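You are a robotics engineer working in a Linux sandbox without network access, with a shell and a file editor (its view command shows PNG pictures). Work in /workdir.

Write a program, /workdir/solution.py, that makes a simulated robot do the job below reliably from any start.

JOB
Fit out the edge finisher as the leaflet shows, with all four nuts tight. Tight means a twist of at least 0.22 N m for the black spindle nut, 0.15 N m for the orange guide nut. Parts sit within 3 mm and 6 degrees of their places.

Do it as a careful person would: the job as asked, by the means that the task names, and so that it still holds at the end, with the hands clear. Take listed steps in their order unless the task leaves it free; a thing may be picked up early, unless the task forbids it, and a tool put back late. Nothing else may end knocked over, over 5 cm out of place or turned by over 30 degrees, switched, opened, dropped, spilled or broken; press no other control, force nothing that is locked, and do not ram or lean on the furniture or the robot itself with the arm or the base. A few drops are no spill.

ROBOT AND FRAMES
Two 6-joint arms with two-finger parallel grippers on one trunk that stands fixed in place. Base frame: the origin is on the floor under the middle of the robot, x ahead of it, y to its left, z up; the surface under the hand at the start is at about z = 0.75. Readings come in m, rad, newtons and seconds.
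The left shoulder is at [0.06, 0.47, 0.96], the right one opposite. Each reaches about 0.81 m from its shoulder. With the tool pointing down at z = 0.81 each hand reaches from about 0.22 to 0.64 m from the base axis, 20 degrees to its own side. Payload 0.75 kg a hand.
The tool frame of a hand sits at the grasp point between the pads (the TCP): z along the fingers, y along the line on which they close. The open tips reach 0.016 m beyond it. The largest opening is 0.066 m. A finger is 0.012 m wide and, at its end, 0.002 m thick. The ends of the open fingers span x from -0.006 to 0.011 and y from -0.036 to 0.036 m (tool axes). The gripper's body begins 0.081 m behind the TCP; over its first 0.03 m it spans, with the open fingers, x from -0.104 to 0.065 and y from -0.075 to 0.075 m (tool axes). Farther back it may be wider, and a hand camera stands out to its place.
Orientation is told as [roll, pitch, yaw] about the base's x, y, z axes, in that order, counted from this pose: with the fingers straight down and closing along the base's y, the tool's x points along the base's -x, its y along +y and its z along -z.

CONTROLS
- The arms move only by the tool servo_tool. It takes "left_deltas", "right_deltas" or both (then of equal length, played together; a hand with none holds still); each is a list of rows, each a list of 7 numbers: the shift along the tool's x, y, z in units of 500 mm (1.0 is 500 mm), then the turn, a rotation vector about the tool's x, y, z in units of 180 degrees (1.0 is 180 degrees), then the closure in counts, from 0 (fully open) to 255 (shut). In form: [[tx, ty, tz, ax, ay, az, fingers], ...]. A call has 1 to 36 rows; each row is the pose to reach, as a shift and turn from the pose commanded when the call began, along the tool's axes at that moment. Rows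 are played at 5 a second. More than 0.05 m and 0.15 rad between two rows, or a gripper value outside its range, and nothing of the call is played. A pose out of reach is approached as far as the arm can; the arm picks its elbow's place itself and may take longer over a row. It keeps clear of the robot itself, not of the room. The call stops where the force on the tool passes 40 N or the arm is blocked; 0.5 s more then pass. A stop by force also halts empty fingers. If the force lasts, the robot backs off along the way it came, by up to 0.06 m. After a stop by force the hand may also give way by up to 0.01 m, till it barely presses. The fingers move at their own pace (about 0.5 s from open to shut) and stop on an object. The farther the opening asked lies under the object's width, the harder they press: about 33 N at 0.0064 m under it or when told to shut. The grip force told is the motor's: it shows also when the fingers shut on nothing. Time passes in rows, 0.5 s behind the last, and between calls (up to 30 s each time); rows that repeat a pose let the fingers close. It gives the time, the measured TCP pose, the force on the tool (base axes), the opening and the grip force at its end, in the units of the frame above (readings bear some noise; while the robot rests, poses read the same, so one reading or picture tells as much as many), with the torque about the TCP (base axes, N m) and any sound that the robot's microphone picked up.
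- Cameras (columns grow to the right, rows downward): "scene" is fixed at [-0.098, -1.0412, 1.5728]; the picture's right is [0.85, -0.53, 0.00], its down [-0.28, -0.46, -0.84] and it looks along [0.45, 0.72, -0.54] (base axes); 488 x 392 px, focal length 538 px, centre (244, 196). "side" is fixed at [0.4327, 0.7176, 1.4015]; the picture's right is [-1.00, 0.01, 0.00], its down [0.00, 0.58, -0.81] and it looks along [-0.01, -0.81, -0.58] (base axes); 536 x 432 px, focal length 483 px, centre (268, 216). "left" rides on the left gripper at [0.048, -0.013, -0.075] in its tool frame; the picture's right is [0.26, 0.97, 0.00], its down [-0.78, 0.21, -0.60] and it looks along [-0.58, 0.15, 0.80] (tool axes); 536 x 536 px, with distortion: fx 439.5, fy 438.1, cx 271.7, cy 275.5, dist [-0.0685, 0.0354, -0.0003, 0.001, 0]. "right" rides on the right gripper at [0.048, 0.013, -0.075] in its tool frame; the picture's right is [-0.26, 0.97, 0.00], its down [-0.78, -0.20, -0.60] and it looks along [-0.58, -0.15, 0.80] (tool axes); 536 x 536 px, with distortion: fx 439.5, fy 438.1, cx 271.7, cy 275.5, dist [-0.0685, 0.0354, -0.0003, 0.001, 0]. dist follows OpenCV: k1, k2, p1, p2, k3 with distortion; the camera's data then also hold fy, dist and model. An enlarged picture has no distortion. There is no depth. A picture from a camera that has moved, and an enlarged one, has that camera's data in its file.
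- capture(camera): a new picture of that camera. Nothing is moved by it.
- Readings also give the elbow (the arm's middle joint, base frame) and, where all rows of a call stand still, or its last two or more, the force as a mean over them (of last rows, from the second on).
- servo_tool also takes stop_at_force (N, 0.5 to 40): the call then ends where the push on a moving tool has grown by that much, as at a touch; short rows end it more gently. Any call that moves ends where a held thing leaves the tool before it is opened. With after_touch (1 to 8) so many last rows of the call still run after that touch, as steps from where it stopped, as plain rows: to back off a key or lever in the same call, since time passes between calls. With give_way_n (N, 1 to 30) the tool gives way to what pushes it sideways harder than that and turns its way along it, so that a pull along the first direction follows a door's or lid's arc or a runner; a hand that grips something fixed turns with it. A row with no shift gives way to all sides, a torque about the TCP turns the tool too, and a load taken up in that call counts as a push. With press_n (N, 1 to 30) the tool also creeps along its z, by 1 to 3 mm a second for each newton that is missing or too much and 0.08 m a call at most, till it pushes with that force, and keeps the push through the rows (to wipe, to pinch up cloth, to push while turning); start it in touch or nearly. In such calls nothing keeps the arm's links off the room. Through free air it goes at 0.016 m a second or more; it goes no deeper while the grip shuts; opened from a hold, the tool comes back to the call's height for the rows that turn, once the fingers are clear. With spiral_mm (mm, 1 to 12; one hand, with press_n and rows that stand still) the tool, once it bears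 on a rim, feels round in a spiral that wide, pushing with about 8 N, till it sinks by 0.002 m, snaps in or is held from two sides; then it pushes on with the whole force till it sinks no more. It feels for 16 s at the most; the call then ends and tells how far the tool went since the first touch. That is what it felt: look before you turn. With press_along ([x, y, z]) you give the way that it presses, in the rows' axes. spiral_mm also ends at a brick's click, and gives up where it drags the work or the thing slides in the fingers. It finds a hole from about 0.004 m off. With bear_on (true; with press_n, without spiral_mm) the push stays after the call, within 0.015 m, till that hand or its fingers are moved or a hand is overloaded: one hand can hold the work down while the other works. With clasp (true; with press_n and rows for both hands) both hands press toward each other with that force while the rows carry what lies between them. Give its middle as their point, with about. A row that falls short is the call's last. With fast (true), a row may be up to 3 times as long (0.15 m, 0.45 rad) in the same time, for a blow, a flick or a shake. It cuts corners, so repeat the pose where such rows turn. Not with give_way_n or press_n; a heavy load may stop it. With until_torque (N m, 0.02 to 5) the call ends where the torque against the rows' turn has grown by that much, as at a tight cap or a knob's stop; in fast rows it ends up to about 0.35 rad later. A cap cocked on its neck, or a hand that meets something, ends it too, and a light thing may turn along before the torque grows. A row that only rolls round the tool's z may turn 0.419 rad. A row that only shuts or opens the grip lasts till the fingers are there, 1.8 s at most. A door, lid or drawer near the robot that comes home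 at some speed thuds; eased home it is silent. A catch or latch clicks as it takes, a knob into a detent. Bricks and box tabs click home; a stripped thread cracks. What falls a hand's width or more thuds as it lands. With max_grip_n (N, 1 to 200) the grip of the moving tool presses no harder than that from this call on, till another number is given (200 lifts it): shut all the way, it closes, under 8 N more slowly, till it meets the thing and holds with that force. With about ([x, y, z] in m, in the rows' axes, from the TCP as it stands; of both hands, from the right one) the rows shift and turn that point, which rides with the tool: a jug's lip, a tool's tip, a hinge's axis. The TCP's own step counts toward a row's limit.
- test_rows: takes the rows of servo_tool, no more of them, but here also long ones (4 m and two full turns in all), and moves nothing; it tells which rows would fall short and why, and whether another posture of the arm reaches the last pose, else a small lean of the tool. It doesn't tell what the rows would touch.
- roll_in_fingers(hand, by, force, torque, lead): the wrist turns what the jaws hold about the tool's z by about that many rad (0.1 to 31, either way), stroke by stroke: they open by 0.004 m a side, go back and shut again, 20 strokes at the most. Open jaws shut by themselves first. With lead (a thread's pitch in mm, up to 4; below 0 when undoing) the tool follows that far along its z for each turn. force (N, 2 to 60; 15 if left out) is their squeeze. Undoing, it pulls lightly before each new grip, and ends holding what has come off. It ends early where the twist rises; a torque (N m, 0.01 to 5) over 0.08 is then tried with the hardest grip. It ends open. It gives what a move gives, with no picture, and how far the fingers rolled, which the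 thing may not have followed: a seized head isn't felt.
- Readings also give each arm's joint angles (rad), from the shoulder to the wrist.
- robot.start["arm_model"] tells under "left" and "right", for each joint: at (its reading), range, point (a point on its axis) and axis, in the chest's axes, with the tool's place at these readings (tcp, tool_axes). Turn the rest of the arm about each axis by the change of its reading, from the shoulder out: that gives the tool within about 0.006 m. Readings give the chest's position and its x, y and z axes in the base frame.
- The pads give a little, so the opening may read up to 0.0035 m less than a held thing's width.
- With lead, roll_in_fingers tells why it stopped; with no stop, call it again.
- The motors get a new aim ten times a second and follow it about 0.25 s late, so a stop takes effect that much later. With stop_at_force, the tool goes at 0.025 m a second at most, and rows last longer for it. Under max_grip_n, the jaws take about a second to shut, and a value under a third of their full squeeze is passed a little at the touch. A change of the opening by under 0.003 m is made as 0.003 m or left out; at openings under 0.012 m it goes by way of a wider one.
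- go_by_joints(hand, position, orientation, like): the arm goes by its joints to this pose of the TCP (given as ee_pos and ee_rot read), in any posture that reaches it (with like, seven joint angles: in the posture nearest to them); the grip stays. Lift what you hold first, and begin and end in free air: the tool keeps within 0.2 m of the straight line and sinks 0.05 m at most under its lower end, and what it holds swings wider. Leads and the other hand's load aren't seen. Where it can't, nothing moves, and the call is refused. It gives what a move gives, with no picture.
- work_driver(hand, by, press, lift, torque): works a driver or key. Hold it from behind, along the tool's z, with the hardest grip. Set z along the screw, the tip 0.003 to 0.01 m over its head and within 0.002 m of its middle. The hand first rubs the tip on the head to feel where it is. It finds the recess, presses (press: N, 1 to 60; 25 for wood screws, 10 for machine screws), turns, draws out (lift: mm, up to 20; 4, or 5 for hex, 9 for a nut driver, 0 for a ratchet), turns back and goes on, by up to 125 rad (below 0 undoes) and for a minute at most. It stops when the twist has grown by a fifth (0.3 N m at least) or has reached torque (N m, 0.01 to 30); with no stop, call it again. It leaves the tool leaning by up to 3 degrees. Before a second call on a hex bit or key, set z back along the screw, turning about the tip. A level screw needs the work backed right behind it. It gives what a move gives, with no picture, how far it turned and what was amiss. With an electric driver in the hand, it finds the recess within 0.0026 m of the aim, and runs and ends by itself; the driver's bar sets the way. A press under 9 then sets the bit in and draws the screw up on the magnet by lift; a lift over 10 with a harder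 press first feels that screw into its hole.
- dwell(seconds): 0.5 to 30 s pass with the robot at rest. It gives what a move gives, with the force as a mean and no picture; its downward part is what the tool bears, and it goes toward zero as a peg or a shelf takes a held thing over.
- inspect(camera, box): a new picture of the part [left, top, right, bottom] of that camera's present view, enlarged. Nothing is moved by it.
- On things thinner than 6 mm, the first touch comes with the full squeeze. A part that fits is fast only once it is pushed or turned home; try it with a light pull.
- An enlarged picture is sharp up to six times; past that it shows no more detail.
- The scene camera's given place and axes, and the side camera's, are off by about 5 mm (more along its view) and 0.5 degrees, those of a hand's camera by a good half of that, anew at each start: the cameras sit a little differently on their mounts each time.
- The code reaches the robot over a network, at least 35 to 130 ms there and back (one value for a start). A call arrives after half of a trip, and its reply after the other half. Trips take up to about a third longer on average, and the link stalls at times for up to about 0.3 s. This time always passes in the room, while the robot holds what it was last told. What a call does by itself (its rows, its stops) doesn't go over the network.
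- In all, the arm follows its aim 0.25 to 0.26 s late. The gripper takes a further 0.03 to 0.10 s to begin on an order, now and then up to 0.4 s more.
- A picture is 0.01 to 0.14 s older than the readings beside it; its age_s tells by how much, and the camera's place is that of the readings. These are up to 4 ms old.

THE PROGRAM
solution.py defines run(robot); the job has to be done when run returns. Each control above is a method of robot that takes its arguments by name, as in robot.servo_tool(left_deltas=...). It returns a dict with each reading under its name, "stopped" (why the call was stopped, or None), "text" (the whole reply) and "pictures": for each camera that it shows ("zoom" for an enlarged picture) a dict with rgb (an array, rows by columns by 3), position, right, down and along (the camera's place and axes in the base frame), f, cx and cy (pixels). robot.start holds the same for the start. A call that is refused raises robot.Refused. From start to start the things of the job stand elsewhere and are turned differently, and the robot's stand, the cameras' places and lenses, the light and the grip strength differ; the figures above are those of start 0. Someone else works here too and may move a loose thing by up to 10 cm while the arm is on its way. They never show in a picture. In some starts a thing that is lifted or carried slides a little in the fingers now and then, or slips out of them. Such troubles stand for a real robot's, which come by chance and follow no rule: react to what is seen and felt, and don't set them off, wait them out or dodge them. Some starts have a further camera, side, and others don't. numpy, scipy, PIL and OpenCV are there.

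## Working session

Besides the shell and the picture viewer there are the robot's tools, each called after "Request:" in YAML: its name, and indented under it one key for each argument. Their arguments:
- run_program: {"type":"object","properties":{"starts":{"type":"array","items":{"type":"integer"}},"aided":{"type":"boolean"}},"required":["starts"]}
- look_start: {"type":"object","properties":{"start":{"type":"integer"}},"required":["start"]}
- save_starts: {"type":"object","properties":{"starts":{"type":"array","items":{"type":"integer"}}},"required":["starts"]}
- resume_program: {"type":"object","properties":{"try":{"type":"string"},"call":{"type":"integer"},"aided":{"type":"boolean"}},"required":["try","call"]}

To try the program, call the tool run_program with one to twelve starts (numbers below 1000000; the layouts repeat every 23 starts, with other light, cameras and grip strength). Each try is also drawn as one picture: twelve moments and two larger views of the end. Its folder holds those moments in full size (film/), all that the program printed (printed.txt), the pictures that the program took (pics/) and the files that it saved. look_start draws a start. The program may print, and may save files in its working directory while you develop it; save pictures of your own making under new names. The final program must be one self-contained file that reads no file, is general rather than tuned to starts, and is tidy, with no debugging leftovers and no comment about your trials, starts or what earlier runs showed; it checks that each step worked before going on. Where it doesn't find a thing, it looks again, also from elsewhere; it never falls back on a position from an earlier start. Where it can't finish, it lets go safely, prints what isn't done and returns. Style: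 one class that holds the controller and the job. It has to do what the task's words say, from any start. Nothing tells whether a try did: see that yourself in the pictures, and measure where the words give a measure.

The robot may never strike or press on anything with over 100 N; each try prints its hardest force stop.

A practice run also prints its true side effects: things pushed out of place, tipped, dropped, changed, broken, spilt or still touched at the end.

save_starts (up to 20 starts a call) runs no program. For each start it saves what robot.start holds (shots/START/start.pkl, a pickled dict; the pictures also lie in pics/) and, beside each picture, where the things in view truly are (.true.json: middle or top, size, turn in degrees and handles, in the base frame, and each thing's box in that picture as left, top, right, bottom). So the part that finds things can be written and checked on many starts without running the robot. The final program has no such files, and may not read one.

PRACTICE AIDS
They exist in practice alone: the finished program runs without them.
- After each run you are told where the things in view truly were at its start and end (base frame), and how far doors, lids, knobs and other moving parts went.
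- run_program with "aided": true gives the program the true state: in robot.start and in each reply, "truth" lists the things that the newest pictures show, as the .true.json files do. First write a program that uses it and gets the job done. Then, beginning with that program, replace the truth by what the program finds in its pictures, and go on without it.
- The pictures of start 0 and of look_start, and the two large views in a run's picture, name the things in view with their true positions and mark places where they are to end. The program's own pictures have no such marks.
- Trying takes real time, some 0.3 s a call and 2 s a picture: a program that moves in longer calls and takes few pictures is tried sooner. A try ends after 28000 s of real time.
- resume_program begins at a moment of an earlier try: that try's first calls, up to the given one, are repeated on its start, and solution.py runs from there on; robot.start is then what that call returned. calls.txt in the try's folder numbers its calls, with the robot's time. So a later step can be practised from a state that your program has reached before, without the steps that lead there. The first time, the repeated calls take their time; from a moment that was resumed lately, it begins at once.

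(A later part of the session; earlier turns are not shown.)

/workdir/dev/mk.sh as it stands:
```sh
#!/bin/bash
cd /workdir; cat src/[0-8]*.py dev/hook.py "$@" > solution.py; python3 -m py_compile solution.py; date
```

```bash
cd /workdir; sed -n 1,60p runs/050_start19/o.txt | cut -c1-230; ls runs/050_start19/o_0[1-3]*.jpg | tr '\n' ' '
```

```text
#47    follow off learn_arm [ 0.1  1.2 -7.3] q2 0.50
#87    follow off move [ 0.4 -0.8  8.1] q2 0.45
#100    follow off move [9.2 3.2 0.4] q2 0.47
#106    follow off move [ 6.   4.1 -5.3] q2 0.55
#111 STOCK missing [] weakest [('felt', 2.31), ('burnisher', 2.35), ('wax', 2.47)]
SAVED mid.pkl at call 111
#111 RESCUE rake drum left at [109.  96.] cost 7.6 lean 0.86 head -0.26 cant 0.30 [  0. 100.   0.]
#111 PLAN guide left lean 0.60 z 5.4 from [-117.  153.] yaw -1.58 w 42 c 1.9 to [109.  96. -52.] yaw 0.00 c 7.6 
#116    locate d [ 1.5 -7.7  0.7] [-3.  -6.1  0.3] share 0.39 at [-124.3  151.1  -51.3] tilt [3.  6.1] w 42.0 ([0.398, 0.212, 0.756], -90.0, 0)
Setback: the guide is no longer where it was.
#137    follow off move [ 1.  -1.5  7.9] q2 0.44
#150    follow off move [ 8.   3.8 -2.7] q2 0.49
#156    follow off move [ 4.8  9.1 -2.4] q2 0.44
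#161 STOCK missing [] weakest [('felt', 2.31), ('burnisher', 2.37), ('wax', 2.46)]
#161 RESCUE rake drum left at [109.  95.] cost 7.7 lean 0.86 head -0.26 cant 0.30 [  0. 100.   0.]
#161 PLAN guide left lean 0.60 z 5.4 from [-148.  202.] yaw -1.57 w 42 c 3.2 to [109.  95. -52.] yaw 0.00 c 7.7 
#166    locate d [ 0.4 -0.3  0.1] [ 0.  -0.1  0.2] share 0.85 at [-147.8  201.1  -51.9] tilt [-0.   0.1] w 42.0 ([0.398, 0.212, 0.756], -90.0, 0)
#177    see_hold d [ 0.  -0.6  0.2] [-0.1 -0.1 -0.3] share 0.87 at [-148.3  200.9  -29. ] tilt [ 0.3 -0. ] w 23.5 ([0.397, 0.212, 0.779], -90.0, 0)
#181    see_hold d [ 0.2 -0.4 -0.1] [-0.   0.2 -0. ] share 0.81 at [129.  84. 127.] tilt [-56.6   2.1] w 23.5 ([0.668, 0.093, 0.93], -119.0, 81)
#183    rake d [-7. -7.  0.] [0. 0. 0.] share 0.00 at [101.9  88.1 -52. ] tilt [-0. -0.] w 23.5 ([0.654, 0.105, 0.771], -15.0, 0)
Setback: the drum is no longer where it was.
#187    see_hold d [ 0.5  0.4 -0.1] [-0.  -0.1 -0.1] share 0.87 at [-138.1   81.   -34.1] tilt [ 0.5 -0.3] w 23.5 ([0.408, 0.091, 0.774], -90.0, 1)
#198    sink left 0.7 in 8 F [-6.0, 3.0, 12.0] [-135.9   75.   -51.5]
#198    let go at [-135.9   75.   -51.5] tilt [-0.1  0.4] F [-6.0, 3.0, 12.0]
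#234    follow off move [6.8 2.3 0.6] q2 0.48
#245 STOCK missing [] weakest [('felt', 2.31), ('burnisher', 2.38), ('wax', 2.47)]
#245 RESCUE rake drum left at [109.  95.] cost 8.0 lean 1.28 head -1.48 cant -0.14 [  0. 160.   0.]
#245 PLAN guide left lean 0.60 z 5.4 from [-135.   75.] yaw -1.58 w 42 c 2.3 to [109.  95. -52.] yaw 0.00 c 8.0 
#250    locate d [ 0.5 -0.1  0.1] [-0.  -0.1  0.2] share 0.84 at [-135.6   74.8  -51.9] tilt [0.  0.1] w 42.0 ([0.409, 0.085, 0.756], -90.0, 0)
#257    see_hold d [-0.1  0.9  0.3] [-0.   0.  -0.1] share 0.87 at [-135.1   75.4  -28.6] tilt [ 0.1 -0. ] w 23.5 ([0.41, 0.086, 0.779], -90.0, 0)
#262    see_hold d [-0.3 -0.2 -0.4] [-0.   0.2 -0.2] share 0.84 at [ 95.3  87.1 128.2] tilt [-0.2 54.9] w 23.5 ([0.64, 0.103, 0.929], -61.0, 106)
#264    rake d [-0.3 -0.5  0.1] [-0.1  0.1 -0. ] share 0.86 at [109.1  94.3 -51.9] tilt [0.1 0.1] w 23.5 ([0.654, 0.105, 0.771], -15.0, 0)
#273    see_hold d [-0.  -2.3 -1.4] [-0.  1. -1.] share 0.66 at [ 95.  110.   89.4] tilt [ 0.4 54.4] w 23.5 ([0.638, 0.123, 0.89], -65.0, 109)
#275    rake d [  0.6 -15.5   0. ] [-0.  0.  0.] share 0.26 at [109.6 108.8 -52. ] tilt [0. 0.] w 23.5 ([0.655, 0.115, 0.774], -12.0, 9)
#281    see_hold d [1.7 0.5 0.5] [-0.1 -0.2  0.3] share 0.39 at [ 95.1 145.1  88.1] tilt [-0.  54.8] w 23.5 ([0.638, 0.149, 0.895], -72.0, 115)
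#283    rake d [ 4.2 -6.2  0. ] [-0.  0. -0.] share 0.05 at [113.2 148.2 -52. ] tilt [0. 0.] w 23.5 ([0.655, 0.124, 0.778], -12.0, 28)
#289    see_hold d [ 3.6 -0.1  1.8] [-0.1 -1.3 -0.1] share 0.31 at [ 93.8 176.1  79.2] tilt [-0.1 55.1] w 23.5 ([0.636, 0.174, 0.892], -75.0, 118)
#291    rake d [ 1.1 -6.7 -0. ] [ 0. -0. -0.] share 0.08 at [110.2 177.7 -52. ] tilt [-0. -0.] w 23.5 ([0.656, 0.154, 0.771], -3.0, 90)
#306    see_hold d [ 2.7  0.4 -1.2] [-0.   0.5  0.2] share 0.44 at [ 93.4 202.5  83.7] tilt [ 0.1 54.7] w 23.5 ([0.636, 0.203, 0.895], -74.0, 118)
#308    rake d [-0. -0.  0.] [-0.  0. -0.] share 0.00 at [109.1 214.3 -52. ] tilt [-0. -0.] w 23.5 ([0.656, 0.154, 0.771], -3.0, 90)
#315    see_hold d [-8.2 -5.1  0.1] [-0.  10.2 -0.3] share 0.27 at [ 98.  237.1  93.5] tilt [ 1.3 51. ] w 23.5 ([0.637, 0.233, 0.894], -75.0, 118)
#317    rake d [ 0. -0. -0.] [-0. -0. -0.] share 0.00 at [109.1 244.3 -52. ] tilt [-0.  0.] w 23.5 ([0.656, 0.154, 0.771], -3.0, 90)
#322    see_hold d [ 2.  -0.2 -3.4] [-0.1  1.8 -0.2] share 0.19 at [ 93.2 240.   85.7] tilt [ 0.1 54.2] w 23.5 ([0.635, 0.242, 0.896], -74.0, 118)
#324    rake d [0. 0. 0.] [-0.  0.  0.] share 0.00 at [109.1 254.9 -52. ] tilt [-0.  0.] w 23.5 ([0.656, 0.154, 0.771], -3.0, 90)
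#330    see_hold d [-16.4  -7.2   2.6] [ 0.   4.8 -0. ] share 0.52 at [-142.9   90.1  -27.8] tilt [ 0.3 -4.3] w 23.5 ([0.411, 0.085, 0.767], -89.0, 6)
#336    sink left 10.3 in 4 F [-7.0, 6.0, 16.0] [-129.6   70.9  -41. ]
#336    let go at [-129.6   70.9  -41. ] tilt [-0.6  1.5] F [-7.0, 6.0, 16.0]
#358    follow off move [-1.7  0.1 10.5] q2 0.49
#371    follow off move [ 9.4  3.5 -3.1] q2 0.46
#380    follow off move [-1.5  0.4 10.4] q2 0.43
#382 STOCK missing ['drum'] weakest [('felt', 2.31), ('burnisher', 2.4), ('wax', 2.45)]
#426 STOCK missing ['drum'] weakest [('felt', 2.36), ('burnisher', 2.4), ('wax', 2.46)]
#468    follow off move [-0.6 -1.6 -8.7] q2 0.49
#470 STOCK missing ['drum'] weakest [('burnisher', 2.31), ('felt', 2.35), ('wax', 2.44)]
#470   now []
#470 RESCUE drag guide left at [-120.   55.] cost 0.8 lean 0.35 head -0.94 cant 0.00 [-39. -10.   0.]
#475    locate d [0.5 0.3 0. ] [ 0.  -0.1 -0.1] share 0.86 at [-119.7   54.7  -52. ] tilt [-0.  0.] w 0.0 ([0.425, 0.065, 0.756], -89.0, 0)
#488    sink left 4.9 in 7 F [-6.0, 7.0, 10.0] 
#523    follow off move [10.1  3.  -5.2] q2 0.45
#532    follow off move [-1.3 -2.   8.4] q2 0.45
runs/050_start19/o_0116.jpg runs/050_start19/o_0166.jpg runs/050_start19/o_0177.jpg runs/050_start19/o_0181.jpg runs/050_start19/o_0183.jpg runs/050_start19/o_0187.jpg runs/050_start19/o_0250.jpg runs/050_start19/o_0257.jpg runs/050_start19/o_0262.jpg runs/050_start19/o_0264.jpg runs/050_start19/o_0273.jpg runs/050_start19/o_0275.jpg runs/050_start19/o_0281.jpg runs/050_start19/o_0283.jpg runs/050_start19/o_0289.jpg runs/050_start19/o_0291.jpg runs/050_start19/o_0306.jpg runs/050_start19/o_0308.jpg runs/050_start19/o_0315.jpg runs/050_start19/o_0317.jpg runs/050_start19/o_0322.jpg runs/050_start19/o_0324.jpg runs/050_start19/o_0330.jpg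 
```

View /workdir/runs/050_start19/film.png

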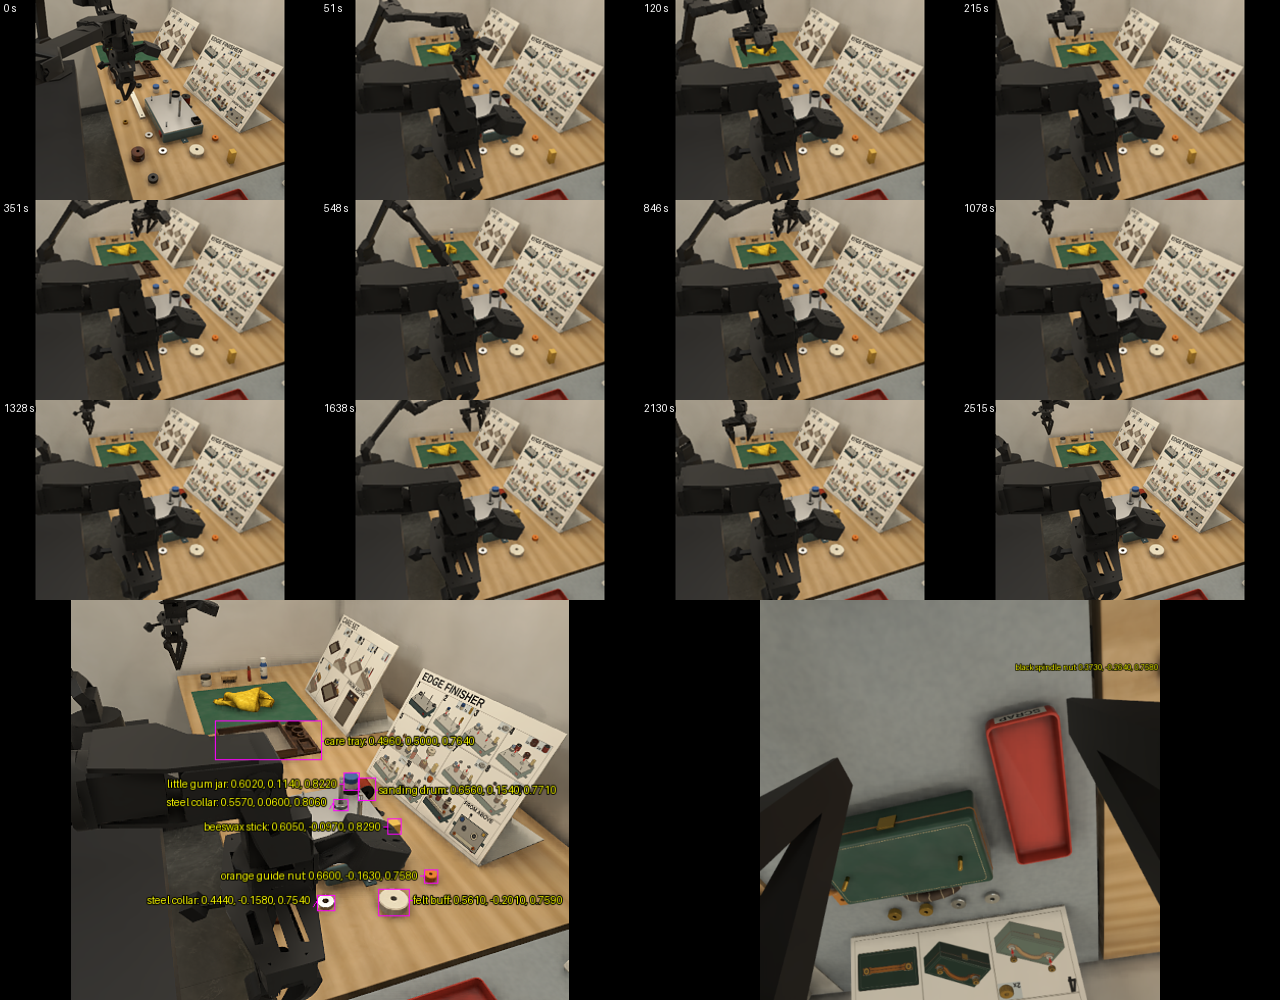

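```bash
cd /workdir; grep -nE "rake|Setback|RESCUE" runs/050_start8/o.txt runs/050_start15/o.txt | cut -c1-220; cat dev/k1.py; cat dev/k6.py; cat dev/res.sh; cat dev/x10.py
```

```text
runs/050_start8/o.txt:5:#111 RESCUE rake orange nut left at [115. -93.] cost 4.0 lean 0.64 head -0.36 cant 0.60 [  -0. -100.    0.]
runs/050_start8/o.txt:10:#131    rake d [-2.  -0.7  0. ] [0. 0. 0.] share 0.29 at [113.4 -93.5 -52. ] tilt [ 0. -0.] w 23.4 ([0.607, -0.033, 0.758], 4.0, 0)
runs/050_start8/o.txt:11:Setback: the orange nut is no longer where it was.
runs/050_start8/o.txt:16:#190 RESCUE rake orange nut left at [115. -92.] cost 4.4 lean 0.64 head -0.36 cant 0.60 [  -0. -120.    0.]
runs/050_start8/o.txt:21:#212    rake d [-2.   0.3  0. ] [-0.  0.  0.] share 0.63 at [113.4 -92.2 -52. ] tilt [0. 0.] w 23.4 ([0.607, -0.033, 0.758], 4.0, 0)
runs/050_start8/o.txt:23:#221    rake d [-1.4  0.8 -0. ] [ 0. -0. -0.] share 0.74 at [ 104.2 -120.3  -52. ] tilt [-0. -0.] w 23.4 ([0.599, -0.06, 0.758], 0.0, 0)
runs/050_start8/o.txt:25:#229    rake d [-0.3 -1.7  0. ] [-0. -0.  0.] share 0.73 at [  96.2 -151.   -52. ] tilt [-0.  0.] w 23.4 ([0.591, -0.09, 0.758], 0.0, 0)
runs/050_start8/o.txt:27:#238    rake d [ 0.1 -1.2  0. ] [-0.  0. -0.] share 0.72 at [  91.5 -170.1  -52. ] tilt [0. 0.] w 23.4 ([0.586, -0.109, 0.758], 0.0, 0)
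runs/050_start8/o.txt:106:Setback: the right arm did not get where it was sent (stopped in row 1 (right hand): the held thing left the tool; the commanded pose is now the measured one).
runs/050_start15/o.txt:4:#111 RESCUE rake spacer left at [103. -39.] cost 4.3 lean 0.68 head -0.03 cant 0.60 [  -0. -120.    0.]
runs/050_start15/o.txt:9:#129    rake d [-7. -7. -0.] [-0. -0.  0.] share 0.00 at [ 95.6 -45.8 -52. ] tilt [-0.  0.] w 23.5 ([0.547, -0.03, 0.756], 121.0, 0)
runs/050_start15/o.txt:10:Setback: the spacer is no longer where it was.
runs/050_start15/o.txt:15:#189 RESCUE rake spacer left at [103. -39.] cost 4.3 lean 0.68 head -0.03 cant 0.60 [  -0. -120.    0.]
runs/050_start15/o.txt:20:#210    rake d [-1.1 -0.7  0. ] [-0. -0. -0.] share 0.88 at [101.5 -39.8 -52. ] tilt [-0.  0.] w 23.5 ([0.547, -0.03, 0.756], 121.0, 0)
runs/050_start15/o.txt:22:#221    rake d [-0.   0.9 -0. ] [0. 0. 0.] share 0.68 at [101.5 -68.9 -52. ] tilt [ 0. -0.] w 23.5 ([0.548, -0.059, 0.756], 121.0, 0)
runs/050_start15/o.txt:24:#227    rake d [ 0.8  1.5 -0. ] [ 0.  0. -0.] share 0.64 at [102.2 -97.4 -52. ] tilt [ 0. -0.] w 23.5 ([0.548, -0.087, 0.756], 120.0, 0)
runs/050_start15/o.txt:26:#234    rake d [ 0.6  1.  -0. ] [0. 0. 0.] share 0.63 at [ 102.9 -126.4  -52. ] tilt [ 0. -0.] w 23.5 ([0.548, -0.117, 0.756], 118.0, 0)
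runs/050_start15/o.txt:28:#240    rake d [-0.4 -1.3 -0. ] [0. 0. 0.] share 0.60 at [ 102.5 -157.7  -52. ] tilt [ 0. -0.] w 23.5 ([0.548, -0.147, 0.756], 110.0, 0)
runs/050_start15/o.txt:286:Setback: the left arm did not get where it was sent (stopped in row 5 (left hand): the held thing left the tool; the commanded pose is now the measured one).
from off import *
CASES={8:('043_start8','orange nut',(112,-93)),13:('047_start13','collar',(105,-44)),15:('047_start15','spacer',(102,-40)),16:('047_start16','collar',(101,-15)),18:('047_start18','collar',(104,-57)),21:('047_start21','spacer',(109,-8)),19:('047_start19','drum',(109,95))}
def load(r,name='mid.pkl'):
    j=EdgeFinisherJob.__new__(EdgeFinisherJob);j.__dict__.update(pickle.load(open(f'/workdir/runs/{r}/{name}','rb')))
    for a in j.arm.values(): a.troubles=[]
    return j
def case(n):
    r,kind,w=CASES[n];j=load(r)
    return j,min([q for q in j.loose if q.kind==kind],key=lambda q:np.linalg.norm(q.place[:2,3]-w))
def draw(j,tag=''):
    im=cv2.applyColorMap(np.clip(30*np.sqrt(j.relief()+PLATE_HEIGHT),0,255).astype('u1')[::-1,::-1],cv2.COLORMAP_JET)[120:700]
    im=cv2.resize(im,None,fx=.52,fy=.52,interpolation=cv2.INTER_AREA);cv2.putText(im,tag,(5,20),0,.6,(255,255,255),2);return im
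if __name__=='__main__':
    ims=[]
    for n in CASES:
        j,p=case(n);ims.append(draw(j,'%d %s'%(n,j.machine[:2,3].round())))
        print(n,p.kind,p.place[:2,3].round(),'yaw %.2f'%heading(j.machine[:,0]),[(q.kind,q.place[:2,3].round().tolist()) for q in j.loose if q is not p and q.place[0,3]>60],[(q.place[:2,3].round(),round(heading(q.place[:,0]),2)) for q in j.loose if q.kind=='guide'])
    while len(ims)%3: ims.append(0*ims[0])
    cv2.imwrite('/workdir/v/a.png',np.vstack([np.hstack(ims[i:i+3]) for i in range(0,len(ims),3)]))
from k1 import *
for n in map(int,sys.argv[1:]):
    j,p=case(n);t=time.time()
    if n in (18,19): j.clutter[j.clutter==6-PLATE_HEIGHT]=-PLATE_HEIGHT
    r=j.plan_rescue(p)
    if r and r.args[0] is not p:
        print('L',n,r.func.__name__,r.args[0].kind);j.loose=[q for q in j.loose if q is not r.args[0]];r=j.plan_rescue(p)
    print('L',n,p.kind,'%.1fs'%(time.time()-t),r and r.func.__name__)
    if not r or r.func.__name__!='rake': continue
    W=r.args[1]
    for w,g in zip(W,j.rake_grasps()*2):
        if np.isfinite(w.cost):
            tip=j.machine@w.tip
            print('  ',w.hand,'th %.1f c %.1f'%(np.arctan2(g[0][0,2],-g[0][2,2]),w.cost),w.shift[:2].round(),'rod dir',(w.tip@inverse(g[0]))[:3,0],'tool',tip[:3,2],np.array(j.posture(w.hand,tip)))
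    try:
        pl=j.plan('guide',W,j.rake_grasps());print('   plan',pl.source.hand,pl.final,'%.1f %.1f %.1f'%(pl.cost,pl.source.cost,pl.goal.cost))
    except Setback as e: print(e)
#!/bin/bash
# usage: res.sh RUNDIRNAME midN.pkl [experiment file]   (RUNDIRNAME=none for a fresh run)
cd /workdir
X=${3:-dev/x10.py}
if [ "$1" = none ]; then echo "RESUME=None;BASE=0" > /tmp/res.py
else
C=$(grep "SAVED $2 at call" runs/$1/o.txt | tail -1 | awk '{print $NF}')
C=${CALL:-$C}
S=${1##*_start}
L=$(ls -d runs/*_start$S | while read d; do grep -q "^RESUME=None" <(grep "^RESUME=" $d/solution.py 2>/dev/null | tail -1) && [ -f $d/log.pkl ] && echo $d; done | tail -1)
echo "RESUME='/workdir/runs/$1/$2';RESUME0='/workdir/$L/log.pkl';BASE=$C" > /tmp/res.py
cat /tmp/res.py
fi
dev/mk.sh /tmp/res.py $X
_print=print
def print(*a,**k): _print(*a,**(k or dict(file=_F,flush=True)))
def experiment(j,rec):
    trace(j)
    C=EdgeFinisherJob;ds=C.do_step;gr=C.get_ready;n0=len(j.fitted)
    def do_step(s,i):
        if i<n0: return
        ds(s,i);SAVE(s,'mid%d.pkl'%len(s.fitted))
    def get_ready(s):
        if not RESUME: gr(s);SAVE(s)
    C.do_step=do_step;C.get_ready=get_ready
    j.run()
```

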